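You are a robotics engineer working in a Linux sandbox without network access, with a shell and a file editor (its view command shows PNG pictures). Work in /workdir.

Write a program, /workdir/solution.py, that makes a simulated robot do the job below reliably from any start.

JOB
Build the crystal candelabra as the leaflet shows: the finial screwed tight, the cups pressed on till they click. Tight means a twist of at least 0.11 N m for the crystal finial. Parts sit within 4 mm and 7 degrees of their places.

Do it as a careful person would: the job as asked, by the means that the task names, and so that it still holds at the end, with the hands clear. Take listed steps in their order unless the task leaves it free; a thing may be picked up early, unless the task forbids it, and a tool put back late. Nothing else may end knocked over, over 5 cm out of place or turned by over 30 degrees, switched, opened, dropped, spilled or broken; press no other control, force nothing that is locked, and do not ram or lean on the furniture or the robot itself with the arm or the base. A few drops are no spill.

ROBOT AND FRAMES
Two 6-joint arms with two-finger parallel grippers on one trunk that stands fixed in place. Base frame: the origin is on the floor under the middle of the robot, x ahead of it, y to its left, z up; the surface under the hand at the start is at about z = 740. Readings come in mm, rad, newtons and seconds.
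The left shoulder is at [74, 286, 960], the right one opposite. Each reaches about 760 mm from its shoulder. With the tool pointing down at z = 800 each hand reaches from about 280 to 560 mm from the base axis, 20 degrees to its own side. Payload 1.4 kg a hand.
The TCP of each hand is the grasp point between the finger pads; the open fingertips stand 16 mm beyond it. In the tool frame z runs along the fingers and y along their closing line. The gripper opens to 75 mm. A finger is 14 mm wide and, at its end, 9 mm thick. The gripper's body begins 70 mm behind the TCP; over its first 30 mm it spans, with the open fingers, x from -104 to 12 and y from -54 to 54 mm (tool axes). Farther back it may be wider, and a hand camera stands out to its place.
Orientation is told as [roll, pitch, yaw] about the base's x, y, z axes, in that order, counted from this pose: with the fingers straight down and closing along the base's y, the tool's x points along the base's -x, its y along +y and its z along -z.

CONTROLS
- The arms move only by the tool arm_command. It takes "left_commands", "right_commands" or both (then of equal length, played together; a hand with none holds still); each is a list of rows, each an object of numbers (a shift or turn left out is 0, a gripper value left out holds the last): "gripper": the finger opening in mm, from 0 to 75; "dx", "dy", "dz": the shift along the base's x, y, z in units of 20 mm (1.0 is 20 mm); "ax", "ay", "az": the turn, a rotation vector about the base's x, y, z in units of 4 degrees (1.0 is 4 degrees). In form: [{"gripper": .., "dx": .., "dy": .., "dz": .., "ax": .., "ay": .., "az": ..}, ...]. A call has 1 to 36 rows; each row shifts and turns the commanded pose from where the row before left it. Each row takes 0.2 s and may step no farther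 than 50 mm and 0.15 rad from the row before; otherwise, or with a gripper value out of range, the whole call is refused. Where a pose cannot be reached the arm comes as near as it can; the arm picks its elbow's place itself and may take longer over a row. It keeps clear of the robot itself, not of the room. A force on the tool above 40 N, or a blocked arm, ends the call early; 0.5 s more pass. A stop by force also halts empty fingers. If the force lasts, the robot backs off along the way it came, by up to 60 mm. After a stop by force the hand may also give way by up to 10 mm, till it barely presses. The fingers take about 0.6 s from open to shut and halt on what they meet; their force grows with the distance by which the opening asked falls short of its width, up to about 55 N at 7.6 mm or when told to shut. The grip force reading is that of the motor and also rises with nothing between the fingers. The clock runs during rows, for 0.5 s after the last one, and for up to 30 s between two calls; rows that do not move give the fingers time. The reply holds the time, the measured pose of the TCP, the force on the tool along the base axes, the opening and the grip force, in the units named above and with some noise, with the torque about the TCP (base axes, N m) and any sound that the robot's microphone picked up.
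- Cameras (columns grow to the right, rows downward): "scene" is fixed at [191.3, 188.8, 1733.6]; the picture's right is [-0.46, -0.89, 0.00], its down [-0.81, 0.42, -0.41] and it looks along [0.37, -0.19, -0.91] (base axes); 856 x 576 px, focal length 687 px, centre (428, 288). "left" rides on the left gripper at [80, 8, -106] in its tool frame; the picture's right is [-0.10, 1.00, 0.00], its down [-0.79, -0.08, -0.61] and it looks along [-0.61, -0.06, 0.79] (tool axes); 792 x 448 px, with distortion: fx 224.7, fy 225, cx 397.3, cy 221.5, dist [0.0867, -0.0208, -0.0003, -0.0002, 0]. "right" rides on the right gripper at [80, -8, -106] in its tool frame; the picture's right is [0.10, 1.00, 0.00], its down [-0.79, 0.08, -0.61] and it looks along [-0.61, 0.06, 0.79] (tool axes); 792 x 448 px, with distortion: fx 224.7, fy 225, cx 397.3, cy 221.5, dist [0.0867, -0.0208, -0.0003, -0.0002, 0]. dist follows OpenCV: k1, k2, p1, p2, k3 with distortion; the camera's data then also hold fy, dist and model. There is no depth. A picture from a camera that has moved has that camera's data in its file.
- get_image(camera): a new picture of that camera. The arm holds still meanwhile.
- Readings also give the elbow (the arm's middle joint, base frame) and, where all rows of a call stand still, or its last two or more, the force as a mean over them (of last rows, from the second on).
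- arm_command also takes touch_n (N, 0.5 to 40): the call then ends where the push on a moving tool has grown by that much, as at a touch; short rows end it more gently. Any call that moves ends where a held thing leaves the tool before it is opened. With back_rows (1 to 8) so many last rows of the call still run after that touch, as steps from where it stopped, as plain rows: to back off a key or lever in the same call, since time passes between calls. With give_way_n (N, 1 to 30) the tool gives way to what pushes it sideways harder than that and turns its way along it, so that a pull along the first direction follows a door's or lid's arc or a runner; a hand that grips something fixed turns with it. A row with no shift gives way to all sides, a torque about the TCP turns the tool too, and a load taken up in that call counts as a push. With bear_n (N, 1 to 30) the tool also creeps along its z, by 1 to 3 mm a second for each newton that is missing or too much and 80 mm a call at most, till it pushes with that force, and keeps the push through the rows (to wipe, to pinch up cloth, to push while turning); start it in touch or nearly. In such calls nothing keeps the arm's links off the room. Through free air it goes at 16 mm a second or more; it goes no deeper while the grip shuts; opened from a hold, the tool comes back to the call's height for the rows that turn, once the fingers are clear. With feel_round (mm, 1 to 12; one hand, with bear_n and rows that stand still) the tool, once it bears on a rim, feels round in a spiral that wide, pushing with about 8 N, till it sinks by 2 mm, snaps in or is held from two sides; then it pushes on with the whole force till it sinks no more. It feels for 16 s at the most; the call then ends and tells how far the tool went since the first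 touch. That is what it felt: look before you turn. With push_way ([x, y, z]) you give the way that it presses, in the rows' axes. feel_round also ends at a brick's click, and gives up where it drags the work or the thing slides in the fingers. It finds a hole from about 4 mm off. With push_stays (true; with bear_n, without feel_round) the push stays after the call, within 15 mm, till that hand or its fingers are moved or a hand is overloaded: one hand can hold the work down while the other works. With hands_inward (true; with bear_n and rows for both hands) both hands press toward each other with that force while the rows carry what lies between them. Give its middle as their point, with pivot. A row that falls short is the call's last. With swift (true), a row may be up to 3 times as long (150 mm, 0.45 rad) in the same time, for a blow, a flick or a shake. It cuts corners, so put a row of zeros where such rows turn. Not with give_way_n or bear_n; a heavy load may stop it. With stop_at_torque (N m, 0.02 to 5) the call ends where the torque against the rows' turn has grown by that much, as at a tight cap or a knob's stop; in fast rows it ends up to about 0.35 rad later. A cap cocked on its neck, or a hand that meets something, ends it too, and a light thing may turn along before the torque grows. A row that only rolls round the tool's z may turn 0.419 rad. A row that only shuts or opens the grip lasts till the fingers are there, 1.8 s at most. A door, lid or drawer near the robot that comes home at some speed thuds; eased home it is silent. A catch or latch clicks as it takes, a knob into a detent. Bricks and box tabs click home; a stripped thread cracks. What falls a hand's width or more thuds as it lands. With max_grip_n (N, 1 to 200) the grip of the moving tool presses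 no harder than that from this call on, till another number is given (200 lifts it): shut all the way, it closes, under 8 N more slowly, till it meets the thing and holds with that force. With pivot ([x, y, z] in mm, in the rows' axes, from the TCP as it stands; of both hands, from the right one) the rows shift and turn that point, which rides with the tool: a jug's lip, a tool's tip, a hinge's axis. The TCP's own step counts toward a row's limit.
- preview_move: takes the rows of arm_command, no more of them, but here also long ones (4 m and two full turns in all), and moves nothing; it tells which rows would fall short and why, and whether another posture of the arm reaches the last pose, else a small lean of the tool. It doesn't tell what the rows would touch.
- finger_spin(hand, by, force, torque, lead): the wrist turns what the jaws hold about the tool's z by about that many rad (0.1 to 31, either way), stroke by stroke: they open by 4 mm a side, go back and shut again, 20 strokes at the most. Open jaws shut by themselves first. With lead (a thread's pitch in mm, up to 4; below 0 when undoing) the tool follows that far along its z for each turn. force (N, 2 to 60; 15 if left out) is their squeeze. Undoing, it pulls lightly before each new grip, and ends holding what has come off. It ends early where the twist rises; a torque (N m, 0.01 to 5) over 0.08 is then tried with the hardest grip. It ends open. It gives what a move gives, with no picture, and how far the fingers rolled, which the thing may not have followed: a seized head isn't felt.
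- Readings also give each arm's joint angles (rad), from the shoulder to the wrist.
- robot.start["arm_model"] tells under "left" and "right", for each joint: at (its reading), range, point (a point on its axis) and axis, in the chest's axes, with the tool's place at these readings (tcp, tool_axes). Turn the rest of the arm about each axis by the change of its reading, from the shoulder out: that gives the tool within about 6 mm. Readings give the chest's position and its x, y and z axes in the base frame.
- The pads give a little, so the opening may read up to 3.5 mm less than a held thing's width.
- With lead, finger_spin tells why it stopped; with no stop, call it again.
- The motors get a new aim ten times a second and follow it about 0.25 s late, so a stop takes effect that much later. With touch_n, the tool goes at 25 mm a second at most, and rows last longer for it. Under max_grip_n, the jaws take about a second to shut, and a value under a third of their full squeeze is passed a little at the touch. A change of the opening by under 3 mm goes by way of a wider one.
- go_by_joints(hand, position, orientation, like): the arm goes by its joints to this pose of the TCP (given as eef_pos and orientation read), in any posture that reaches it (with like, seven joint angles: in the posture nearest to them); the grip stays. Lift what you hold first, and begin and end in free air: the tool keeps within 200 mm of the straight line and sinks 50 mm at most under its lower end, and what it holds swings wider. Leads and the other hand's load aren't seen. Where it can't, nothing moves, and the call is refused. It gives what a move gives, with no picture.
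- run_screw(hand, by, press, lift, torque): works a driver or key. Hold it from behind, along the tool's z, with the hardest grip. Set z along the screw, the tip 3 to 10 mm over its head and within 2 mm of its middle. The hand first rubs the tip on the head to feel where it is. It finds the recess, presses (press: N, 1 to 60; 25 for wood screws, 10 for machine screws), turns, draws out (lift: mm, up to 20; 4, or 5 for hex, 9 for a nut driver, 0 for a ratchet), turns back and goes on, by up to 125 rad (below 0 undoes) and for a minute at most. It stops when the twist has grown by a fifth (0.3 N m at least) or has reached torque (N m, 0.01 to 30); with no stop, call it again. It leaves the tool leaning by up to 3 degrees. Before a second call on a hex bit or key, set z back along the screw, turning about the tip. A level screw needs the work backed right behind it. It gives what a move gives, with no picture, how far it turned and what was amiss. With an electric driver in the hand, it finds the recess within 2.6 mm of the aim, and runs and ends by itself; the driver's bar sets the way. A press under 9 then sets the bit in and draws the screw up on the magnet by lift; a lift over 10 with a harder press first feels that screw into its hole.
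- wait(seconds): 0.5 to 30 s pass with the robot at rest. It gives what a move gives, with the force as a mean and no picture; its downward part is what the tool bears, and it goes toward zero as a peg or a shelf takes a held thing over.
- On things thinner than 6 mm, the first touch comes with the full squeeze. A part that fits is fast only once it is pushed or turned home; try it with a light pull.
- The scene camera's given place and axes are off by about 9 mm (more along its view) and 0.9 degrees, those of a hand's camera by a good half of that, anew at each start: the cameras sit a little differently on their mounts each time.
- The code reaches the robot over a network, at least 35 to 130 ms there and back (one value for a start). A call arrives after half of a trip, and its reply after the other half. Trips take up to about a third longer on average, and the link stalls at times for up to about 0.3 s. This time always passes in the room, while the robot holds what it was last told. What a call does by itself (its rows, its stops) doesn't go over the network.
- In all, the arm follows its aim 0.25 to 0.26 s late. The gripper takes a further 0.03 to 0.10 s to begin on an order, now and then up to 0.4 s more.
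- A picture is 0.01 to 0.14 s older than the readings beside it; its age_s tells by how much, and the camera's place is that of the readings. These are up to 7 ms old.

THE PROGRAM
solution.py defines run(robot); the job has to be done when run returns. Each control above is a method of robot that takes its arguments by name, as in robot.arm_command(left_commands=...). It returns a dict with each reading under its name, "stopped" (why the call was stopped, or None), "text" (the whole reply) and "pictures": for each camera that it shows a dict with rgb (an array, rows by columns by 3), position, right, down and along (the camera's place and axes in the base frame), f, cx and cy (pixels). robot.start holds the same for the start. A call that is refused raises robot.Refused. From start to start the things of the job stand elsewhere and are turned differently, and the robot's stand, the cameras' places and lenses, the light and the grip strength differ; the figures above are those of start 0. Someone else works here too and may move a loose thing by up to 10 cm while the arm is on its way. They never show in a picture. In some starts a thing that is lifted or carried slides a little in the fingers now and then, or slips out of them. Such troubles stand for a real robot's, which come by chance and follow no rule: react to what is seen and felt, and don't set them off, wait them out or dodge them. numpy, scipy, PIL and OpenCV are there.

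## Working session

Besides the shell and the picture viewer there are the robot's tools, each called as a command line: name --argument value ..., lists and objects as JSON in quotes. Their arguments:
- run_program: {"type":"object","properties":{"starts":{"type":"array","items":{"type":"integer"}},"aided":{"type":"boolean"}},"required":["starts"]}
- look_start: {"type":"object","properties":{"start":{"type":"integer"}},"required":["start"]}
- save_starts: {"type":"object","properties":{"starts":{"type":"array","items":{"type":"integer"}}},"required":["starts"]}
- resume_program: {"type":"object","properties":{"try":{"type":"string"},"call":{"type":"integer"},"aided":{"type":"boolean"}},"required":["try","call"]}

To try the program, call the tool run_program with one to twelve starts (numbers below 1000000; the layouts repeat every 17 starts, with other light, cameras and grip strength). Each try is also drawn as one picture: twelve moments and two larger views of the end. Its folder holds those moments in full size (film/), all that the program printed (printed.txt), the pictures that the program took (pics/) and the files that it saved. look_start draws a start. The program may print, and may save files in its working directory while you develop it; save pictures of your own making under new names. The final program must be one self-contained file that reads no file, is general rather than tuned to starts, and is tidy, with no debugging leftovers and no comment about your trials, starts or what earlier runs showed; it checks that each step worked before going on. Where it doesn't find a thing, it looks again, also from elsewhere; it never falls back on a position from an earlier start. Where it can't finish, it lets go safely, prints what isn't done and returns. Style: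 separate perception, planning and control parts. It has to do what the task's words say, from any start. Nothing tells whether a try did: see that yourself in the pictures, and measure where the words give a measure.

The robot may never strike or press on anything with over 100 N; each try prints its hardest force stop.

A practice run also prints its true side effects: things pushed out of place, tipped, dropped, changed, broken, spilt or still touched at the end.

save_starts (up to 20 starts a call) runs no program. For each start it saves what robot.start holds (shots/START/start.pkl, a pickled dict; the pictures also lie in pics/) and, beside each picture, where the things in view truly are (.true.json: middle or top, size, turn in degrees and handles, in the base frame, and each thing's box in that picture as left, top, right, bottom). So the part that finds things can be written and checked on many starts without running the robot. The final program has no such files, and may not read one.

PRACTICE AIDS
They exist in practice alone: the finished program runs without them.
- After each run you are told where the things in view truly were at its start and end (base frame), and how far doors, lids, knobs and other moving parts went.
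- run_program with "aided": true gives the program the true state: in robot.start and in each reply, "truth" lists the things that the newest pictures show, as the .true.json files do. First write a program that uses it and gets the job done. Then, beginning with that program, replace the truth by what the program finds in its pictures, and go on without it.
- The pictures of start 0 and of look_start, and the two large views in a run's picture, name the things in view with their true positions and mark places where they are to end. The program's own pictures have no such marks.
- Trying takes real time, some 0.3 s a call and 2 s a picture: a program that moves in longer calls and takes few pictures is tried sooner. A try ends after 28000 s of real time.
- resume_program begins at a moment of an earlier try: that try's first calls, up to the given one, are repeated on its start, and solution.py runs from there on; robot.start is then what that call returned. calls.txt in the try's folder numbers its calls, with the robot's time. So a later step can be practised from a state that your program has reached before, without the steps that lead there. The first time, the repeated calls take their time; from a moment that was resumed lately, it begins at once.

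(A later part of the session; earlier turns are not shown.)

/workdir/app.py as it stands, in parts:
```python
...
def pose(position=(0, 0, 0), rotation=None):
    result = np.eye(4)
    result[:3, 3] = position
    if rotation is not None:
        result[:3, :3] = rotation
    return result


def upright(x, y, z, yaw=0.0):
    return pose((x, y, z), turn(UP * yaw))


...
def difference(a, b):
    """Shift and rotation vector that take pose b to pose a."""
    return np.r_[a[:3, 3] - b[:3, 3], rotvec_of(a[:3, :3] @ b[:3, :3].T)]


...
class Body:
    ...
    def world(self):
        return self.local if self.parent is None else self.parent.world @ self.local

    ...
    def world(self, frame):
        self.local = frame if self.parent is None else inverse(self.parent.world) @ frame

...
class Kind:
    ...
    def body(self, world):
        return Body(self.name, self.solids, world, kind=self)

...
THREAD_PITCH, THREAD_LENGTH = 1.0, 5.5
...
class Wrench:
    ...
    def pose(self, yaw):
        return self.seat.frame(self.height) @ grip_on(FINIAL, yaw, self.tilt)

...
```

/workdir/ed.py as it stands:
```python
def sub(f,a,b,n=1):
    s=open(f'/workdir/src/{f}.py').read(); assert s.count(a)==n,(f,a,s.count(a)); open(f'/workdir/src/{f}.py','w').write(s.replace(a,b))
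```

```bash
cd /workdir; export OMP_NUM_THREADS=1 OPENBLAS_NUM_THREADS=1; python3 - <<'E'
from ed import sub
sub('70_job','np.clip(height - 0.5, 1, THREAD_LENGTH)','np.clip(height - 1, 1, THREAD_LENGTH)')
sub('38_scene','''        """Takes the body that was found for the thing. The round foot keeps the mat's axes."""
        axes = (self.mat if thing is self.foot else body).world[:3, :3]
        thing.parent = body.parent
        thing.world = pose(body.position, axes)
''','''        """Takes the body that was found for the thing, turned no more than its shape asks for.

        The round foot keeps the mat's axes.
        """
        yaws = np.arange(0, 2 * np.pi, thing.kind.yaw_period or 2 * np.pi)
        frame = min((body.world @ upright(0, 0, 0, yaw) for yaw in yaws),
                    key=lambda frame: np.linalg.norm(difference(frame, thing.world)[3:]))
        thing.parent = body.parent
        thing.world = pose(body.position, (self.mat.world if thing is self.foot else frame)[:3, :3])
''')
E
cat src/20_kit.py; sed -n '/^class Body/,$p' src/10_geometry.py; python3 build.py dev; awk 'length>100' app.py; cat plan.py
```

```text
# ========================================================== the kit and the grippers


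class Kind:
    """A kind of part: its shape, standing on the origin, and how a hand holds it.

    The fingers close on its axis at grip_height, grip_depth beyond the TCP. Its width there is
    width. In the kit it stands shelf above the mat and sunk deep in the rack. Rests lists the
    leans, in degrees, at which it can stay on the mat.
    """

    def __init__(self, name, solids, count=1, width=0.0, grip_height=0.0, grip_depth=4.0,
                 squeeze=40.0, shelf=0.0, sunk=0.0, yaw_period=None, weight=0.0, rests=(0,)):
        self.name, self.solids, self.count, self.width = name, solids, count, width
        self.grip_height, self.grip_depth, self.squeeze = grip_height, grip_depth, squeeze
        self.shelf, self.sunk, self.yaw_period, self.weight = shelf, sunk, yaw_period, weight
        self.rests = np.array(rests) * DEG
        self.skin = np.vstack([solid.skin() for solid in solids])
        self.radius = np.linalg.norm(self.skin[:, :2], axis=1).max()
        self.height = self.skin[:, 2].max()
        self.envelope = [prism(self.radius, 0, self.height)]

    def body(self, world):
        return Body(self.name, self.solids, world, kind=self)

    def resting(self, lean):
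        """Its pose on a floor, with its middle over the origin and its top leaning towards x."""
        frame = pose(rotation=turn((0, lean, 0))) @ pose(-UP * self.height / 2)
        return raised(frame, -self.lowest(frame))

    def middle(self, frame):
        return place(frame, UP * self.height / 2)

    def lowest(self, frame):
        return place(frame, self.skin)[:, 2].min()

    def flipped(self, frame):
        return frame @ pose(UP * self.height, turn((0, np.pi, 0)))


PAN_RADIUS, PAN_HEIGHT, PIN_HEIGHT = 85.0, 26.4, 32.7
RING_RADIUS, RING_HEIGHT = 62.0, 31.0
COLLAR_HEIGHT, ROD_HEIGHT, SOCKET_DEPTH = 34.5, 180.0, 20.0
THREAD_PITCH, THREAD_LENGTH = 1.0, 5.5
MAT_SIZE, MAT_THICKNESS = np.array([295.7, 696.0]), 8.0
TABLE_HEIGHT = 745.0


def crown_solids():
    solids = [Lathe([(0, 0), (12.6, 0), (12.6, 43.5), (0, 43.5)], 'gold')]
    arm = [(10, 16), (37.8, 4.6), (58.8, 4.1), (77.9, 8.9), (87.7, 22.7)]
    branch = [(10, 11.9), (29.9, 16.3), (51.5, 28.2)]
    for quarter in range(4):
        out, between = heading(quarter * np.pi / 2), heading((quarter + 0.5) * np.pi / 2)
        solids += [
            Lathe([(0, 24.9), (17.4, 24.9), (17.4, PAN_HEIGHT), (0, PAN_HEIGHT)], 'gold',
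                  at=out * PAN_RADIUS),
            Lathe([(2.8, PAN_HEIGHT), (2.8, PIN_HEIGHT), (0, PIN_HEIGHT)], slack=0.3,
                  at=out * PAN_RADIUS),
            Lathe([(0, 25.1), (10.2, 25.1), (10.2, RING_HEIGHT), (0, RING_HEIGHT)], 'gold',
                  at=between * RING_RADIUS)]
        for way, line, radius in ((out, arm, 3.4), (between, branch, 2.2)):
            points = [way * r + UP * z for r, z in line]
            solids += [tube(a, b, radius, 'gold') for a, b in zip(points, points[1:])]
    return solids


MAT_CORNERS = np.array([(1, -1, 0), (1, 1, 0), (-1, 1, 0), (-1, -1, 0)]) * np.r_[MAT_SIZE / 2, 0]
MAT = [Wire([a, b], unit(a + b), 'felt', 0.2)
       for a, b in zip(MAT_CORNERS, np.roll(MAT_CORNERS, 1, 0))]
RACK = Kind('rack', [
    block((-15.8, 15.8), (-106, 106), (60.1, 69.9), 'wood'),
    block((-15.8, 96.3), (-106, 106), (0, 8.3), 'wood'),
    block((-15.8, 15.8), (-106, -96.8), (8.3, 60.1), 'wood'),
    block((-15.8, 15.8), (96.8, 106), (8.3, 60.1), 'wood'),
    block((52.8, 96.3), (-106, 106), (8.3, 31.5), 'wood')], yaw_period=2 * np.pi)
FOOT = Kind('foot', [
    Lathe([(0, 0), (60, 0), (60, 13.7), (56.5, 16.2), (52.7, 18.5), (16.9, 24.9),
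           (11.7, COLLAR_HEIGHT), (0, COLLAR_HEIGHT)], 'gold'),
    Lathe([(2.9, COLLAR_HEIGHT), (2.9, 168), (2.7, 168), (2.7, 178), (1.6, ROD_HEIGHT),
           (0, ROD_HEIGHT)])])
BALL = Kind('crystal ball bead', [
    Lathe([(0, 0), (10.7, 0), (19.6, 10.3), (19.6, 23.7), (10.7, 34), (0, 34)], 'pale', 0.5)],
    width=39, grip_height=17, squeeze=25, rests=(0, 49, 90))
SPACER = Kind('rhinestone spacer', [
    Lathe([(0, 0), (14.1, 0), (14.1, 13), (5, 13), (0, 13)], 'pale', 0.3, creases=(2, 3))],
    width=28.5, grip_height=10, grip_depth=11, squeeze=25, rests=(0, 90))
BARREL = Kind('pink barrel bead', [
    Lathe([(0, 0), (9.7, 0), (14.1, 12.4), (14.1, 31.6), (9.7, 44), (0, 44)], 'pink', 0.3)],
    width=28, grip_height=22, squeeze=25, rests=(0, 90))
CROWN = Kind('crown', crown_solids(), width=25, grip_height=37, grip_depth=7, yaw_period=np.pi / 2,
             weight=1.8)
FINIAL = Kind('crystal finial', [
    Lathe([(0, 0), (10.7, 0), (8.8, 16.8)], 'gold'),
    Lathe([(8.8, 16.8), (14.6, 20), (14.6, 32), (8.4, 39), (0, 39)], 'pale', 0.6)],
    width=29.5, grip_height=26, rests=(0, 90, 180))
DROP = Kind('pink crystal drop', [
    Lathe([(0, 0), (4.5, 17.2), (3.2, 58.1)], 'pink', 0.3),
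    Lathe([(0, 58.1), (9.1, 58.1), (9.1, 69.5), (4.5, 74), (0, 74)], 'pale', 0.3)],
    count=4, width=18, grip_height=68, grip_depth=11, shelf=12, sunk=58, rests=(84,))
CUP = Kind('candle cup', [
    Lathe([(0, 0), (10.8, 0), (14.5, 11.3), (14.5, 32), (12.1, 32), (0, 32)], 'pale', 0.25,
          creases=(3, 4))], count=4, width=29, grip_height=21, rests=(0, 90, 180))
CANDLE = Kind('white taper candle', [
    Lathe([(0, 0), (10.6, 0), (10.6, 101.9), (4.8, 110), (0, 110)], 'pale')],
    count=4, width=21, grip_height=58, shelf=8, sunk=24, rests=(0, 90))
BEADS = (BALL, SPACER, BARREL)
LEAFLET_ORDER = BEADS + (CROWN, FINIAL, DROP, CUP, CANDLE)


class Seat:
    """A place for one part of a kind on the thing that bears it.

    The part's base enters depth above its place. Tilts lists the hand's tilts, the best first.
    """

    def __init__(self, kind, bearer, local, depth, tilts=()):
        self.kind, self.bearer, self.local, self.depth = kind, bearer, local, depth
        self.tilts = np.array(tilts) * DEG

    def frame(self, height=0.0):
        return self.bearer.world @ raised(self.local, height)

    def point(self, height=0.0):
        return self.frame(height)[:3, 3]

    def height_of(self, part):
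        return unplace(self.frame(), part.position)[2]


def leaflet_seats(foot, crown):
    seats, height = [], COLLAR_HEIGHT
    for kind in BEADS + (CROWN, FINIAL):
        tilts = {CROWN: (35, 40, 30), FINIAL: (40, 35, 45)}.get(kind, (45, 40, 35, 30))
        seats.append(Seat(kind, foot, upright(0, 0, height, 2 * DEG), ROD_HEIGHT - height, tilts))
        height += kind.height
    for quarter in range(4):
        pan = heading(quarter * np.pi / 2) * PAN_RADIUS + UP * PAN_HEIGHT
        ring = heading((quarter + 0.5) * np.pi / 2) * RING_RADIUS + UP * RING_HEIGHT
        socket = pan + UP * (CUP.height - SOCKET_DEPTH)
        seats += [Seat(DROP, crown, pose(ring - UP * DROP.sunk), DROP.sunk, (35, 40, 30, 45, 25)),
                  Seat(CUP, crown, pose(pan), PIN_HEIGHT - PAN_HEIGHT, (30, 35, 25, 40, 45)),
                  Seat(CANDLE, crown, pose(socket), SOCKET_DEPTH, (50, 55, 45, 60, 40))]
    return seats


def rack_holes(rack):
    return [Seat(kind, rack, pose((x, y, kind.shelf)), kind.sunk)
            for kind, x in ((DROP, 0.0), (CANDLE, 75.0)) for y in (-82.5, -27.5, 27.5, 82.5)]


FULL_OPENING = 75.0
FINGERTIPS = np.array([(7, 0, 16), (-8, 0, 14)])
WRIST_ROOM = Hull([(-44, 0, -160) + 66 * unit(way)
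                   for way in itertools.product((-1, 0, 1), repeat=3) if any(way)])


class Gripper(Body):
    """A hand with its fingers and its camera. Its frame is the tool frame."""

    def __init__(self, side, world, camera_world):
        super().__init__(side, [block((-104, 14), (-54, 54), (-100, -62), slack=None),
                                block((-80, -8), (-36, 36), (-290, -100), slack=None),
                                block((-8, 58), (-16, 16), (-130, -110), slack=None)], world)
        self.camera = Body('camera', [block((-22, 22), (-16, 16), (-32, 3), slack=None)],
                           camera_world, self)
        self.stated_mount = self.camera.local
        self.fingers = [Body('finger', self._finger(sign), parent=self) for sign in (1, -1)]
        rail = [(2.1, y if side == 'right' else -y, -71.2) for y in (2, 20)]
        self.rail = Body('rail', [Wire(rail, UP, 'dark')], world, self)
        self.open_to(FULL_OPENING)

    @staticmethod
    def _finger(sign):
        mirror = np.array([1, sign, 1])
        back = ((7, 7, 16), (-8, 7, 14), (7, 25, -50), (7, 25, -70), (-82, 25, -70))
        corners = [(x, y, z) for x, thickness, z in back for y in (0, thickness)]
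        edges = (([(5.5, 3, 14.8), (5.8, 7.4, -11), (6.4, 22.2, -48.1)], (0, 1, 0)),
                 ([(-7, -0.1, 13.2), (-17.3, -0.1, 2), (-36.2, 1.1, -19.4)], (0, -1, 0)),
                 ([(5.6, 0.2, 15.8), (5.6, 2.6, 15.8)], (0, 0, 1)))
        return [Hull(corners * mirror, slack=None)] + [
            Wire(points * mirror, outward * mirror, 'dark') for points, outward in edges]

    def open_to(self, width):
        for finger, sign in zip(self.fingers, (1, -1)):
            finger.local = pose((0, sign * width / 2, 0))

    @property
    def pieces(self):
        return [self, self.camera] + self.fingers

    def shells(self, width):
        """The hand's hulls, each with its pose in the tool frame. The camera's comes first."""
        return ([(self.camera.local, self.camera.solids[0])]
                + [(np.eye(4), hull) for hull in self.solids + [WRIST_ROOM]]
                + [(pose((0, sign * width / 2, 0)), finger.solids[0])
                   for finger, sign in zip(self.fingers, (1, -1))])

    def skin(self, width):
        return np.vstack([place(frame, hull.skin()) for frame, hull in self.shells(width)])


class Body:
    """A rigid thing made of solids. Its pose is kept relative to the body that bears it.

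    It is fixed if it can't come off that body any more.
    """

    def __init__(self, name, solids=(), world=None, parent=None, kind=None):
        self.name, self.solids, self.parent, self.kind = name, list(solids), parent, kind
        self.doubt, self.fixed = np.zeros(6), False
        self.world = np.eye(4) if world is None else world

    @property
    def world(self):
        return self.local if self.parent is None else self.parent.world @ self.local

    @world.setter
    def world(self, frame):
        self.local = frame if self.parent is None else inverse(self.parent.world) @ frame

    @property
    def position(self):
        return self.world[:3, 3]

    def rest_on(self, parent, local=None):
        """Hands the body over to a new bearer, in its present pose unless one is given."""
        world = self.world
        self.parent = parent
        self.world = world if local is None else parent.world @ local

    def lineage(self):
        """The body, its bearer, that one's bearer and so on."""
        return [self] + (self.parent.lineage() if self.parent else [])


from devhook import *
def go(robot):
    app.run(robot)
```

```bash
cd /workdir; rm -rf /tmp/src_035; cp -r src /tmp/src_035; df -h /workdir | tail -1; du -sh runs
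```

```text
/dev/vda        252G  4.5G   77G   6% /
2.8G	runs
```

run_program --starts '[200,201,202,203,204,205,206,207,208,209,210,211]' --aided true

```text
start 200: the program ran to its end; ended at 1166 s after 661 calls; force stops 0; side effects: none; picture: runs/036_start200/film.png
truly, at the start (base frame, mm): candelabra foot middle [495.0, -5.0, 838.0], turned -90.0 degrees; crystal ball bead middle [390.0, 295.0, 765.0], turned -90.0 degrees; rhinestone spacer middle [390.0, 220.0, 754.0], turned -90.0 degrees; pink barrel bead middle [390.0, 150.0, 770.0], turned -90.0 degrees; candelabra crown middle [540.0, 230.0, 770.0], turned -45.0 degrees; pink crystal drop middle [535.0, -150.0, 797.0], turned -90.0 degrees; white taper candle middle [610.0, -150.0, 811.0], turned -90.0 degrees; pink crystal drop middle [535.0, -205.0, 797.0], turned -90.0 degrees; white taper candle middle [610.0, -205.0, 811.0], turned -90.0 degrees; pink crystal drop middle [535.0, -260.0, 797.0], turned -90.0 degrees; white taper candle middle [610.0, -260.0, 811.0], turned -90.0 degrees; pink crystal drop middle [535.0, -315.0, 797.0], turned -90.0 degrees; white taper candle middle [610.0, -315.0, 811.0], turned -90.0 degrees; crystal finial middle [383.0, -230.0, 767.0], turned 180.0 degrees; candle cup middle [455.0, -150.0, 764.0], turned 180.0 degrees; candle cup middle [455.0, -205.0, 764.0], turned 180.0 degrees
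truly, at the end (base frame, mm): candelabra foot middle [495.0, -4.0, 838.0], turned -94.0 degrees; crystal ball bead middle [495.0, -4.0, 799.0], turned -114.0 degrees; rhinestone spacer middle [495.0, -4.0, 822.0], turned -86.0 degrees; pink barrel bead middle [495.0, -4.0, 851.0], turned -105.0 degrees; candelabra crown middle [495.0, -5.0, 894.0], turned -92.0 degrees; pink crystal drop middle [541.0, 39.0, 883.0], turned -110.0 degrees; white taper candle middle [498.0, 80.0, 966.0], turned -63.0 degrees; pink crystal drop middle [537.0, -49.0, 883.0], turned -48.0 degrees; white taper candle middle [580.0, -8.0, 966.0], turned -58.0 degrees; pink crystal drop middle [455.0, 41.0, 883.0], turned -53.0 degrees; white taper candle middle [492.0, -89.0, 966.0], turned -31.0 degrees; pink crystal drop middle [450.0, -46.0, 883.0], turned -66.0 degrees; white taper candle middle [410.0, -1.0, 966.0], turned -59.0 degrees; crystal finial middle [495.0, -4.0, 936.0], turned 156.0 degrees; candle cup middle [580.0, -8.0, 915.0], turned 154.0 degrees; candle cup middle [498.0, 80.0, 915.0], turned -138.0 degrees
follow candle cup [ 452.  -214.2  745.5] True [ 425.  -220.1  745.5]
A step did not work: the candle cup has been moved.
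follow candle cup [ 435.4 -230.5  745.5] True [ 387.2 -234.8  745.5]
A step did not work: the candle cup has been moved.
The candelabra is built.
checkpoint end call 661 t 1166.1 real 3245

start 201: the program ran to its end; ended at 1252 s after 707 calls; force stops 0; side effects: none; picture: runs/036_start201/film.png
truly, at the start (base frame, mm): candelabra foot middle [495.0, -5.0, 838.0], turned -90.0 degrees; crystal ball bead middle [390.0, 295.0, 765.0], turned -90.0 degrees; rhinestone spacer middle [390.0, 220.0, 754.0], turned -90.0 degrees; pink barrel bead middle [390.0, 150.0, 770.0], turned -90.0 degrees; candelabra crown middle [540.0, 230.0, 770.0], turned -45.0 degrees; pink crystal drop middle [535.0, -150.0, 797.0], turned -90.0 degrees; white taper candle middle [610.0, -150.0, 811.0], turned -90.0 degrees; pink crystal drop middle [535.0, -205.0, 797.0], turned -90.0 degrees; white taper candle middle [610.0, -205.0, 811.0], turned -90.0 degrees; pink crystal drop middle [535.0, -260.0, 797.0], turned -90.0 degrees; white taper candle middle [610.0, -260.0, 811.0], turned -90.0 degrees; pink crystal drop middle [535.0, -315.0, 797.0], turned -90.0 degrees; white taper candle middle [610.0, -315.0, 811.0], turned -90.0 degrees; crystal finial middle [383.0, -230.0, 767.0], turned 180.0 degrees; candle cup middle [455.0, -150.0, 764.0], turned 180.0 degrees; candle cup middle [455.0, -205.0, 764.0], turned 180.0 degrees
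truly, at the end (base frame, mm): candelabra foot middle [494.0, -3.0, 838.0], turned -99.0 degrees; crystal ball bead middle [494.0, -3.0, 799.0], turned -120.0 degrees; rhinestone spacer middle [493.0, -2.0, 822.0], turned -119.0 degrees; pink barrel bead middle [494.0, -3.0, 851.0], turned -110.0 degrees; candelabra crown middle [494.0, -3.0, 894.0], turned -97.0 degrees; pink crystal drop middle [543.0, 36.0, 883.0], turned -106.0 degrees; white taper candle middle [578.0, -14.0, 966.0], turned -65.0 degrees; pink crystal drop middle [533.0, -51.0, 883.0], turned -35.0 degrees; white taper candle middle [504.0, 81.0, 966.0], turned -34.0 degrees; pink crystal drop middle [456.0, 45.0, 883.0], turned -63.0 degrees; white taper candle middle [483.0, -87.0, 966.0], turned -30.0 degrees; pink crystal drop middle [447.0, -40.0, 883.0], turned -75.0 degrees; white taper candle middle [410.0, 7.0, 966.0], turned -57.0 degrees; crystal finial middle [494.0, -3.0, 936.0], turned 148.0 degrees; candle cup middle [578.0, -14.0, 915.0], turned 153.0 degrees; candle cup middle [505.0, 81.0, 915.0], turned 172.0 degrees
The candelabra is built.
checkpoint end call 707 t 1251.9 real 3546

start 202: the program ran to its end; ended at 1193 s after 693 calls; force stops 0; side effects: none; picture: runs/036_start202/film.png
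truly, at the start (base frame, mm): candelabra foot middle [495.0, -5.0, 838.0], turned -90.0 degrees; crystal ball bead middle [390.0, 295.0, 765.0], turned -90.0 degrees; rhinestone spacer middle [390.0, 220.0, 754.0], turned -90.0 degrees; pink barrel bead middle [390.0, 150.0, 770.0], turned -90.0 degrees; candelabra crown middle [540.0, 230.0, 770.0], turned -45.0 degrees; pink crystal drop middle [535.0, -150.0, 797.0], turned -90.0 degrees; white taper candle middle [610.0, -150.0, 811.0], turned -90.0 degrees; pink crystal drop middle [535.0, -205.0, 797.0], turned -90.0 degrees; white taper candle middle [610.0, -205.0, 811.0], turned -90.0 degrees; pink crystal drop middle [535.0, -260.0, 797.0], turned -90.0 degrees; white taper candle middle [610.0, -260.0, 811.0], turned -90.0 degrees; pink crystal drop middle [535.0, -315.0, 797.0], turned -90.0 degrees; white taper candle middle [610.0, -315.0, 811.0], turned -90.0 degrees; crystal finial middle [383.0, -230.0, 767.0], turned 180.0 degrees; candle cup middle [455.0, -150.0, 764.0], turned 180.0 degrees; candle cup middle [455.0, -205.0, 764.0], turned 180.0 degrees
truly, at the end (base frame, mm): candelabra foot middle [494.0, -6.0, 838.0], turned -94.0 degrees; crystal ball bead middle [494.0, -6.0, 799.0], turned -116.0 degrees; rhinestone spacer middle [494.0, -6.0, 822.0], turned -90.0 degrees; pink barrel bead middle [495.0, -7.0, 851.0], turned -104.0 degrees; candelabra crown middle [495.0, -6.0, 894.0], turned -92.0 degrees; pink crystal drop middle [540.0, 37.0, 883.0], turned -119.0 degrees; white taper candle middle [580.0, -9.0, 966.0], turned -39.0 degrees; pink crystal drop middle [538.0, -51.0, 883.0], turned -36.0 degrees; white taper candle middle [492.0, -91.0, 966.0], turned -49.0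 degrees; pink crystal drop middle [452.0, 38.0, 883.0], turned -53.0 degrees; white taper candle middle [498.0, 78.0, 966.0], turned -16.0 degrees; pink crystal drop middle [448.0, -49.0, 883.0], turned -65.0 degrees; white taper candle middle [410.0, -4.0, 966.0], turned -47.0 degrees; crystal finial middle [494.0, -6.0, 936.0], turned 158.0 degrees; candle cup middle [580.0, -9.0, 915.0], turned 154.0 degrees; candle cup middle [492.0, -91.0, 915.0], turned 157.0 degrees
The candelabra is built.
checkpoint end call 693 t 1193.4 real 3112

start 203: the program ran to its end; ended at 1183 s after 685 calls; force stops 0; side effects: none; picture: runs/036_start203/film.png
truly, at the start (base frame, mm): candelabra foot middle [487.0, -19.0, 838.0], turned -91.0 degrees; crystal ball bead middle [386.0, 283.0, 765.0], turned -91.0 degrees; rhinestone spacer middle [385.0, 208.0, 754.0], turned -91.0 degrees; pink barrel bead middle [384.0, 138.0, 770.0], turned -91.0 degrees; candelabra crown middle [535.0, 215.0, 770.0], turned -46.0 degrees; pink crystal drop middle [524.0, -164.0, 797.0], turned -91.0 degrees; white taper candle middle [599.0, -166.0, 811.0], turned -91.0 degrees; pink crystal drop middle [523.0, -219.0, 797.0], turned -91.0 degrees; white taper candle middle [598.0, -221.0, 811.0], turned -91.0 degrees; pink crystal drop middle [523.0, -274.0, 797.0], turned -91.0 degrees; white taper candle middle [598.0, -276.0, 811.0], turned -91.0 degrees; pink crystal drop middle [522.0, -329.0, 797.0], turned -91.0 degrees; white taper candle middle [597.0, -331.0, 811.0], turned -91.0 degrees; crystal finial middle [371.0, -242.0, 767.0], turned 179.0 degrees; candle cup middle [444.0, -163.0, 764.0], turned 179.0 degrees; candle cup middle [443.0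, -218.0, 764.0], turned 179.0 degrees
truly, at the end (base frame, mm): candelabra foot middle [487.0, -20.0, 838.0], turned -95.0 degrees; crystal ball bead middle [487.0, -20.0, 799.0], turned -116.0 degrees; rhinestone spacer middle [487.0, -20.0, 822.0], turned -91.0 degrees; pink barrel bead middle [487.0, -20.0, 851.0], turned -105.0 degrees; candelabra crown middle [487.0, -21.0, 894.0], turned -93.0 degrees; pink crystal drop middle [534.0, 23.0, 883.0], turned -108.0 degrees; white taper candle middle [572.0, -25.0, 966.0], turned -65.0 degrees; pink crystal drop middle [529.0, -65.0, 883.0], turned -50.0 degrees; white taper candle middle [492.0, 64.0, 966.0], turned -35.0 degrees; pink crystal drop middle [446.0, 26.0, 883.0], turned -53.0 degrees; white taper candle middle [482.0, -105.0, 966.0], turned -32.0 degrees; pink crystal drop middle [442.0, -60.0, 883.0], turned -66.0 degrees; white taper candle middle [402.0, -16.0, 966.0], turned -60.0 degrees; crystal finial middle [487.0, -20.0, 936.0], turned 158.0 degrees; candle cup middle [572.0, -25.0, 915.0], turned 153.0 degrees; candle cup middle [492.0, 64.0, 915.0], turned 172.0 degrees
The candelabra is built.
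checkpoint end call 685 t 1182.9 real 3305

start 204: the program ran to its end; ended at 1181 s after 665 calls; force stops 0; side effects: none; picture: runs/036_start204/film.png
truly, at the start (base frame, mm): candelabra foot middle [495.0, -5.0, 838.0], turned -90.0 degrees; crystal ball bead middle [390.0, 295.0, 765.0], turned -90.0 degrees; rhinestone spacer middle [390.0, 220.0, 754.0], turned -90.0 degrees; pink barrel bead middle [390.0, 150.0, 770.0], turned -90.0 degrees; candelabra crown middle [540.0, 230.0, 770.0], turned -45.0 degrees; pink crystal drop middle [535.0, -150.0, 797.0], turned -90.0 degrees; white taper candle middle [610.0, -150.0, 811.0], turned -90.0 degrees; pink crystal drop middle [535.0, -205.0, 797.0], turned -90.0 degrees; white taper candle middle [610.0, -205.0, 811.0], turned -90.0 degrees; pink crystal drop middle [535.0, -260.0, 797.0], turned -90.0 degrees; white taper candle middle [610.0, -260.0, 811.0], turned -90.0 degrees; pink crystal drop middle [535.0, -315.0, 797.0], turned -90.0 degrees; white taper candle middle [610.0, -315.0, 811.0], turned -90.0 degrees; crystal finial middle [383.0, -230.0, 767.0], turned 180.0 degrees; candle cup middle [455.0, -150.0, 764.0], turned 180.0 degrees; candle cup middle [455.0, -205.0, 764.0], turned 180.0 degrees
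truly, at the end (base frame, mm): candelabra foot middle [495.0, -3.0, 838.0], turned -94.0 degrees; crystal ball bead middle [495.0, -4.0, 799.0], turned -120.0 degrees; rhinestone spacer middle [495.0, -4.0, 822.0], turned -91.0 degrees; pink barrel bead middle [494.0, -3.0, 851.0], turned -105.0 degrees; candelabra crown middle [495.0, -4.0, 894.0], turned -93.0 degrees; pink crystal drop middle [540.0, 40.0, 883.0], turned -105.0 degrees; white taper candle middle [499.0, 81.0, 966.0], turned -62.0 degrees; pink crystal drop middle [536.0, -48.0, 883.0], turned -47.0 degrees; white taper candle middle [580.0, -7.0, 966.0], turned -57.0 degrees; pink crystal drop middle [453.0, 43.0, 883.0], turned -62.0 degrees; white taper candle middle [491.0, -88.0, 966.0], turned -30.0 degrees; pink crystal drop middle [450.0, -45.0, 883.0], turned -64.0 degrees; white taper candle middle [410.0, 0.0, 966.0], turned -57.0 degrees; crystal finial middle [495.0, -3.0, 936.0], turned 153.0 degrees; candle cup middle [580.0, -8.0, 915.0], turned 130.0 degrees; candle cup middle [499.0, 81.0, 915.0], turned 173.0 degrees
The candelabra is built.
checkpoint end call 665 t 1180.6 real 3217

start 205: the program ran to its end; ended at 1181 s after 648 calls; force stops 0; side effects: none; picture: runs/036_start205/film.png
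truly, at the start (base frame, mm): candelabra foot middle [495.0, -5.0, 838.0], turned -90.0 degrees; crystal ball bead middle [390.0, 295.0, 765.0], turned -90.0 degrees; rhinestone spacer middle [390.0, 220.0, 754.0], turned -90.0 degrees; pink barrel bead middle [390.0, 150.0, 770.0], turned -90.0 degrees; candelabra crown middle [540.0, 230.0, 770.0], turned -45.0 degrees; pink crystal drop middle [535.0, -150.0, 797.0], turned -90.0 degrees; white taper candle middle [610.0, -150.0, 811.0], turned -90.0 degrees; pink crystal drop middle [535.0, -205.0, 797.0], turned -90.0 degrees; white taper candle middle [610.0, -205.0, 811.0], turned -90.0 degrees; pink crystal drop middle [535.0, -260.0, 797.0], turned -90.0 degrees; white taper candle middle [610.0, -260.0, 811.0], turned -90.0 degrees; pink crystal drop middle [535.0, -315.0, 797.0], turned -90.0 degrees; white taper candle middle [610.0, -315.0, 811.0], turned -90.0 degrees; crystal finial middle [383.0, -230.0, 767.0], turned 180.0 degrees; candle cup middle [455.0, -150.0, 764.0], turned 180.0 degrees; candle cup middle [455.0, -205.0, 764.0], turned 180.0 degrees
truly, at the end (base frame, mm): candelabra foot middle [495.0, -4.0, 838.0], turned -96.0 degrees; crystal ball bead middle [494.0, -4.0, 799.0], turned -117.0 degrees; rhinestone spacer middle [494.0, -4.0, 822.0], turned -116.0 degrees; pink barrel bead middle [495.0, -4.0, 851.0], turned -106.0 degrees; candelabra crown middle [495.0, -4.0, 894.0], turned -94.0 degrees; pink crystal drop middle [542.0, 38.0, 883.0], turned -108.0 degrees; white taper candle middle [580.0, -9.0, 966.0], turned -64.0 degrees; pink crystal drop middle [536.0, -50.0, 883.0], turned -49.0 degrees; white taper candle middle [501.0, 81.0, 966.0], turned -35.0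 degrees; pink crystal drop middle [455.0, 43.0, 883.0], turned -65.0 degrees; white taper candle middle [489.0, -89.0, 966.0], turned -31.0 degrees; pink crystal drop middle [449.0, -44.0, 883.0], turned -66.0 degrees; white taper candle middle [410.0, 1.0, 966.0], turned -59.0 degrees; crystal finial middle [495.0, -4.0, 936.0], turned 151.0 degrees; candle cup middle [580.0, -10.0, 915.0], turned 117.0 degrees; candle cup middle [501.0, 81.0, 915.0], turned 136.0 degrees
The candelabra is built.
checkpoint end call 648 t 1181.3 real 3205

start 206: the program ran to its end; ended at 1195 s after 674 calls; force stops 0; side effects: none; picture: runs/036_start206/film.png
truly, at the start (base frame, mm): candelabra foot middle [490.0, -17.0, 838.0], turned -89.0 degrees; crystal ball bead middle [382.0, 282.0, 765.0], turned -89.0 degrees; rhinestone spacer middle [383.0, 207.0, 754.0], turned -89.0 degrees; pink barrel bead middle [384.0, 137.0, 770.0], turned -89.0 degrees; candelabra crown middle [533.0, 218.0, 770.0], turned -44.0 degrees; pink crystal drop middle [531.0, -162.0, 797.0], turned -89.0 degrees; white taper candle middle [606.0, -161.0, 811.0], turned -89.0 degrees; pink crystal drop middle [532.0, -217.0, 797.0], turned -89.0 degrees; white taper candle middle [607.0, -216.0, 811.0], turned -89.0 degrees; pink crystal drop middle [532.0, -272.0, 797.0], turned -89.0 degrees; white taper candle middle [607.0, -271.0, 811.0], turned -89.0 degrees; pink crystal drop middle [533.0, -327.0, 797.0], turned -89.0 degrees; white taper candle middle [608.0, -326.0, 811.0], turned -89.0 degrees; crystal finial middle [380.0, -243.0, 767.0], turned -179.0 degrees; candle cup middle [451.0, -163.0, 764.0], turned -179.0 degrees; candle cup middle [452.0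, -218.0, 764.0], turned -179.0 degrees
truly, at the end (base frame, mm): candelabra foot middle [489.0, -17.0, 838.0], turned -95.0 degrees; crystal ball bead middle [489.0, -17.0, 799.0], turned -115.0 degrees; rhinestone spacer middle [489.0, -17.0, 822.0], turned -116.0 degrees; pink barrel bead middle [489.0, -18.0, 851.0], turned -107.0 degrees; candelabra crown middle [488.0, -17.0, 894.0], turned -94.0 degrees; pink crystal drop middle [535.0, 25.0, 883.0], turned -107.0 degrees; white taper candle middle [573.0, -23.0, 966.0], turned -64.0 degrees; pink crystal drop middle [529.0, -62.0, 883.0], turned -48.0 degrees; white taper candle middle [494.0, 68.0, 966.0], turned -45.0 degrees; pink crystal drop middle [448.0, 29.0, 883.0], turned -70.0 degrees; white taper candle middle [483.0, -102.0, 966.0], turned -30.0 degrees; pink crystal drop middle [441.0, -59.0, 883.0], turned -65.0 degrees; white taper candle middle [404.0, -11.0, 966.0], turned -47.0 degrees; crystal finial middle [489.0, -17.0, 936.0], turned 155.0 degrees; candle cup middle [573.0, -23.0, 915.0], turned 130.0 degrees; candle cup middle [494.0, 68.0, 915.0], turned 172.0 degrees
The candelabra is built.
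checkpoint end call 674 t 1194.9 real 3316

start 207: the program ran to its end; ended at 1131 s after 660 calls; force stops 0; side effects: none; picture: runs/036_start207/film.png
truly, at the start (base frame, mm): candelabra foot middle [495.0, -5.0, 838.0], turned -90.0 degrees; crystal ball bead middle [390.0, 295.0, 765.0], turned -90.0 degrees; rhinestone spacer middle [390.0, 220.0, 754.0], turned -90.0 degrees; pink barrel bead middle [390.0, 150.0, 770.0], turned -90.0 degrees; candelabra crown middle [540.0, 230.0, 770.0], turned -45.0 degrees; pink crystal drop middle [535.0, -150.0, 797.0], turned -90.0 degrees; white taper candle middle [610.0, -150.0, 811.0], turned -90.0 degrees; pink crystal drop middle [535.0, -205.0, 797.0], turned -90.0 degrees; white taper candle middle [610.0, -205.0, 811.0], turned -90.0 degrees; pink crystal drop middle [535.0, -260.0, 797.0], turned -90.0 degrees; white taper candle middle [610.0, -260.0, 811.0], turned -90.0 degrees; pink crystal drop middle [535.0, -315.0, 797.0], turned -90.0 degrees; white taper candle middle [610.0, -315.0, 811.0], turned -90.0 degrees; crystal finial middle [383.0, -230.0, 767.0], turned 180.0 degrees; candle cup middle [455.0, -150.0, 764.0], turned 180.0 degrees; candle cup middle [455.0, -205.0, 764.0], turned 180.0 degrees
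truly, at the end (base frame, mm): candelabra foot middle [494.0, -1.0, 838.0], turned -95.0 degrees; crystal ball bead middle [494.0, -1.0, 799.0], turned -117.0 degrees; rhinestone spacer middle [494.0, -1.0, 822.0], turned -91.0 degrees; pink barrel bead middle [493.0, -1.0, 851.0], turned -106.0 degrees; candelabra crown middle [494.0, -2.0, 894.0], turned -94.0 degrees; pink crystal drop middle [539.0, 40.0, 883.0], turned -94.0 degrees; white taper candle middle [579.0, -7.0, 966.0], turned -64.0 degrees; pink crystal drop middle [535.0, -48.0, 883.0], turned -36.0 degrees; white taper candle middle [499.0, 83.0, 966.0], turned -35.0 degrees; pink crystal drop middle [454.0, 45.0, 883.0], turned -65.0 degrees; white taper candle middle [489.0, -86.0, 966.0], turned -30.0 degrees; pink crystal drop middle [447.0, -42.0, 883.0], turned -64.0 degrees; white taper candle middle [409.0, 4.0, 966.0], turned -59.0 degrees; crystal finial middle [494.0, -1.0, 936.0], turned 152.0 degrees; candle cup middle [578.0, -7.0, 915.0], turned 154.0 degrees; candle cup middle [499.0, 83.0, 915.0], turned 137.0 degrees
The candelabra is built.
checkpoint end call 660 t 1131.1 real 3001

start 208: the program ran to its end; ended at 1276 s after 715 calls; force stops 0; side effects: none; picture: runs/036_start208/film.png
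truly, at the start (base frame, mm): candelabra foot middle [494.0, -3.0, 838.0], turned -89.0 degrees; crystal ball bead middle [383.0, 295.0, 765.0], turned -89.0 degrees; rhinestone spacer middle [385.0, 220.0, 754.0], turned -89.0 degrees; pink barrel bead middle [386.0, 150.0, 770.0], turned -89.0 degrees; candelabra crown middle [535.0, 233.0, 770.0], turned -44.0 degrees; pink crystal drop middle [536.0, -147.0, 797.0], turned -89.0 degrees; white taper candle middle [611.0, -146.0, 811.0], turned -89.0 degrees; pink crystal drop middle [537.0, -202.0, 797.0], turned -89.0 degrees; white taper candle middle [612.0, -201.0, 811.0], turned -89.0 degrees; pink crystal drop middle [538.0, -257.0, 797.0], turned -89.0 degrees; white taper candle middle [613.0, -256.0, 811.0], turned -89.0 degrees; pink crystal drop middle [539.0, -312.0, 797.0], turned -89.0 degrees; white taper candle middle [614.0, -311.0, 811.0], turned -89.0 degrees; crystal finial middle [386.0, -230.0, 767.0], turned -179.0 degrees; candle cup middle [456.0, -149.0, 764.0], turned -179.0 degrees; candle cup middle [457.0, -204.0, 764.0], turned -179.0 degrees
truly, at the end (base frame, mm): candelabra foot middle [500.0, 9.0, 838.0], turned -104.0 degrees; crystal ball bead middle [500.0, 9.0, 799.0], turned -126.0 degrees; rhinestone spacer middle [499.0, 9.0, 822.0], turned -126.0 degrees; pink barrel bead middle [500.0, 9.0, 851.0], turned -116.0 degrees; candelabra crown middle [500.0, 8.0, 895.0], turned -103.0 degrees; pink crystal drop middle [533.0, -43.0, 883.0], turned -79.0 degrees; white taper candle middle [583.0, -10.0, 966.0], turned -77.0 degrees; pink crystal drop middle [554.0, 40.0, 883.0], turned -104.0 degrees; white taper candle middle [518.0, 91.0, 966.0], turned -36.0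 degrees; pink crystal drop middle [467.0, 60.0, 883.0], turned -67.0 degrees; white taper candle middle [481.0, -74.0, 966.0], turned -53.0 degrees; pink crystal drop middle [446.0, -26.0, 883.0], turned -65.0 degrees; white taper candle middle [417.0, 28.0, 966.0], turned -46.0 degrees; crystal finial middle [500.0, 9.0, 936.0], turned 156.0 degrees; candle cup middle [583.0, -10.0, 915.0], turned 140.0 degrees; candle cup middle [519.0, 91.0, 915.0], turned 159.0 degrees
A step did not work: the fingers closed to 22.9 mm on the finial.
A step did not work: the right hand stopped: right hand out of reach, approached as far as the arm can: row 2 (row 2: joint 4 at its end (1 is at the shoulder); short by 3.0 mm and 0.0 rad).
A step did not work: the right hand stopped: right hand out of reach, approached as far as the arm can: row 3 (row 3: joint 4 at its end (1 is at the shoulder); short by 14.0 mm and 0.017 rad).
A step did not work: the right hand stopped: right hand out of reach, approached as far as the arm can: row 2 (row 2: joint 4 at its end (1 is at the shoulder); short by 8.0 mm and 0.0 rad).
A step did not work: the right hand stopped: right hand out of reach, approached as far as the arm can: row 3 (row 3: joint 4 at its end (1 is at the shoulder); short by 16.0 mm and 0.0 rad).
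A step did not work: the pink crystal drop is not seen where it was.
The candelabra is built.
checkpoint end call 715 t 1275.9 real 3448

start 209: the program ran to its end; ended at 1184 s after 684 calls; force stops 0; side effects: none; picture: runs/036_start209/film.png
truly, at the start (base frame, mm): candelabra foot middle [495.0, -5.0, 838.0], turned -90.0 degrees; crystal ball bead middle [390.0, 295.0, 765.0], turned -90.0 degrees; rhinestone spacer middle [390.0, 220.0, 754.0], turned -90.0 degrees; pink barrel bead middle [390.0, 150.0, 770.0], turned -90.0 degrees; candelabra crown middle [540.0, 230.0, 770.0], turned -45.0 degrees; pink crystal drop middle [535.0, -150.0, 797.0], turned -90.0 degrees; white taper candle middle [610.0, -150.0, 811.0], turned -90.0 degrees; pink crystal drop middle [535.0, -205.0, 797.0], turned -90.0 degrees; white taper candle middle [610.0, -205.0, 811.0], turned -90.0 degrees; pink crystal drop middle [535.0, -260.0, 797.0], turned -90.0 degrees; white taper candle middle [610.0, -260.0, 811.0], turned -90.0 degrees; pink crystal drop middle [535.0, -315.0, 797.0], turned -90.0 degrees; white taper candle middle [610.0, -315.0, 811.0], turned -90.0 degrees; crystal finial middle [383.0, -230.0, 767.0], turned 180.0 degrees; candle cup middle [455.0, -150.0, 764.0], turned 180.0 degrees; candle cup middle [455.0, -205.0, 764.0], turned 180.0 degrees
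truly, at the end (base frame, mm): candelabra foot middle [492.0, -3.0, 838.0], turned -97.0 degrees; crystal ball bead middle [491.0, -2.0, 799.0], turned -118.0 degrees; rhinestone spacer middle [492.0, -3.0, 822.0], turned -89.0 degrees; pink barrel bead middle [492.0, -3.0, 851.0], turned -110.0 degrees; candelabra crown middle [492.0, -3.0, 894.0], turned -96.0 degrees; pink crystal drop middle [540.0, 38.0, 883.0], turned -110.0 degrees; white taper candle middle [577.0, -11.0, 966.0], turned -55.0 degrees; pink crystal drop middle [532.0, -49.0, 883.0], turned -35.0 degrees; white taper candle middle [501.0, 82.0, 966.0], turned -33.0 degrees; pink crystal drop middle [454.0, 47.0, 883.0], turned -63.0 degrees; white taper candle middle [484.0, -87.0, 966.0], turned -42.0 degrees; pink crystal drop middle [444.0, -42.0, 883.0], turned -75.0 degrees; white taper candle middle [408.0, 6.0, 966.0], turned -57.0 degrees; crystal finial middle [492.0, -3.0, 936.0], turned 152.0 degrees; candle cup middle [577.0, -11.0, 915.0], turned 154.0 degrees; candle cup middle [501.0, 82.0, 915.0], turned 173.0 degrees
The candelabra is built.
checkpoint end call 684 t 1184.3 real 3084

start 210: the program ran to its end; ended at 1259 s after 699 calls; force stops 0; side effects: none; picture: runs/036_start210/film.png
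truly, at the start (base frame, mm): candelabra foot middle [495.0, -5.0, 838.0], turned -90.0 degrees; crystal ball bead middle [390.0, 295.0, 765.0], turned -90.0 degrees; rhinestone spacer middle [390.0, 220.0, 754.0], turned -90.0 degrees; pink barrel bead middle [390.0, 150.0, 770.0], turned -90.0 degrees; candelabra crown middle [540.0, 230.0, 770.0], turned -45.0 degrees; pink crystal drop middle [535.0, -150.0, 797.0], turned -90.0 degrees; white taper candle middle [610.0, -150.0, 811.0], turned -90.0 degrees; pink crystal drop middle [535.0, -205.0, 797.0], turned -90.0 degrees; white taper candle middle [610.0, -205.0, 811.0], turned -90.0 degrees; pink crystal drop middle [535.0, -260.0, 797.0], turned -90.0 degrees; white taper candle middle [610.0, -260.0, 811.0], turned -90.0 degrees; pink crystal drop middle [535.0, -315.0, 797.0], turned -90.0 degrees; white taper candle middle [610.0, -315.0, 811.0], turned -90.0 degrees; crystal finial middle [383.0, -230.0, 767.0], turned 180.0 degrees; candle cup middle [455.0, -150.0, 764.0], turned 180.0 degrees; candle cup middle [455.0, -205.0, 764.0], turned 180.0 degrees
truly, at the end (base frame, mm): candelabra foot middle [495.0, -6.0, 838.0], turned -94.0 degrees; crystal ball bead middle [495.0, -5.0, 799.0], turned -115.0 degrees; rhinestone spacer middle [495.0, -6.0, 822.0], turned -114.0 degrees; pink barrel bead middle [495.0, -6.0, 851.0], turned -104.0 degrees; candelabra crown middle [495.0, -6.0, 894.0], turned -92.0 degrees; pink crystal drop middle [542.0, 36.0, 883.0], turned -120.0 degrees; white taper candle middle [499.0, 79.0, 966.0], turned -76.0 degrees; pink crystal drop middle [538.0, -51.0, 883.0], turned -38.0 degrees; white taper candle middle [581.0, -9.0, 966.0], turned -59.0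 degrees; pink crystal drop middle [454.0, 38.0, 883.0], turned -55.0 degrees; white taper candle middle [492.0, -91.0, 966.0], turned -32.0 degrees; pink crystal drop middle [451.0, -49.0, 883.0], turned -67.0 degrees; white taper candle middle [411.0, -3.0, 966.0], turned -61.0 degrees; crystal finial middle [495.0, -6.0, 936.0], turned 156.0 degrees; candle cup middle [580.0, -9.0, 915.0], turned 153.0 degrees; candle cup middle [499.0, 79.0, 915.0], turned 135.0 degrees
The candelabra is built.
checkpoint end call 699 t 1258.4 real 3444

start 211: the program ran to its end; ended at 1176 s after 678 calls; force stops 0; side effects: none; picture: runs/036_start211/film.png
truly, at the start (base frame, mm): candelabra foot middle [495.0, -5.0, 838.0], turned -90.0 degrees; crystal ball bead middle [390.0, 295.0, 765.0], turned -90.0 degrees; rhinestone spacer middle [390.0, 220.0, 754.0], turned -90.0 degrees; pink barrel bead middle [390.0, 150.0, 770.0], turned -90.0 degrees; candelabra crown middle [540.0, 230.0, 770.0], turned -45.0 degrees; pink crystal drop middle [535.0, -150.0, 797.0], turned -90.0 degrees; white taper candle middle [610.0, -150.0, 811.0], turned -90.0 degrees; pink crystal drop middle [535.0, -205.0, 797.0], turned -90.0 degrees; white taper candle middle [610.0, -205.0, 811.0], turned -90.0 degrees; pink crystal drop middle [535.0, -260.0, 797.0], turned -90.0 degrees; white taper candle middle [610.0, -260.0, 811.0], turned -90.0 degrees; pink crystal drop middle [535.0, -315.0, 797.0], turned -90.0 degrees; white taper candle middle [610.0, -315.0, 811.0], turned -90.0 degrees; crystal finial middle [383.0, -230.0, 767.0], turned 180.0 degrees; candle cup middle [455.0, -150.0, 764.0], turned 180.0 degrees; candle cup middle [455.0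, -205.0, 764.0], turned 180.0 degrees
truly, at the end (base frame, mm): candelabra foot middle [495.0, -3.0, 838.0], turned -94.0 degrees; crystal ball bead middle [495.0, -3.0, 799.0], turned -116.0 degrees; rhinestone spacer middle [495.0, -3.0, 822.0], turned -114.0 degrees; pink barrel bead middle [495.0, -3.0, 851.0], turned -109.0 degrees; candelabra crown middle [495.0, -4.0, 894.0], turned -93.0 degrees; pink crystal drop middle [540.0, 39.0, 883.0], turned -108.0 degrees; white taper candle middle [580.0, -8.0, 966.0], turned -38.0 degrees; pink crystal drop middle [538.0, -48.0, 883.0], turned -38.0 degrees; white taper candle middle [499.0, 82.0, 966.0], turned -35.0 degrees; pink crystal drop middle [455.0, 43.0, 883.0], turned -69.0 degrees; white taper candle middle [491.0, -88.0, 966.0], turned -31.0 degrees; pink crystal drop middle [451.0, -44.0, 883.0], turned -67.0 degrees; white taper candle middle [411.0, 1.0, 966.0], turned -60.0 degrees; crystal finial middle [495.0, -3.0, 936.0], turned 155.0 degrees; candle cup middle [580.0, -8.0, 915.0], turned 141.0 degrees; candle cup middle [499.0, 81.0, 915.0], turned 136.0 degrees
The candelabra is built.
checkpoint end call 678 t 1175.8 real 3196
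```

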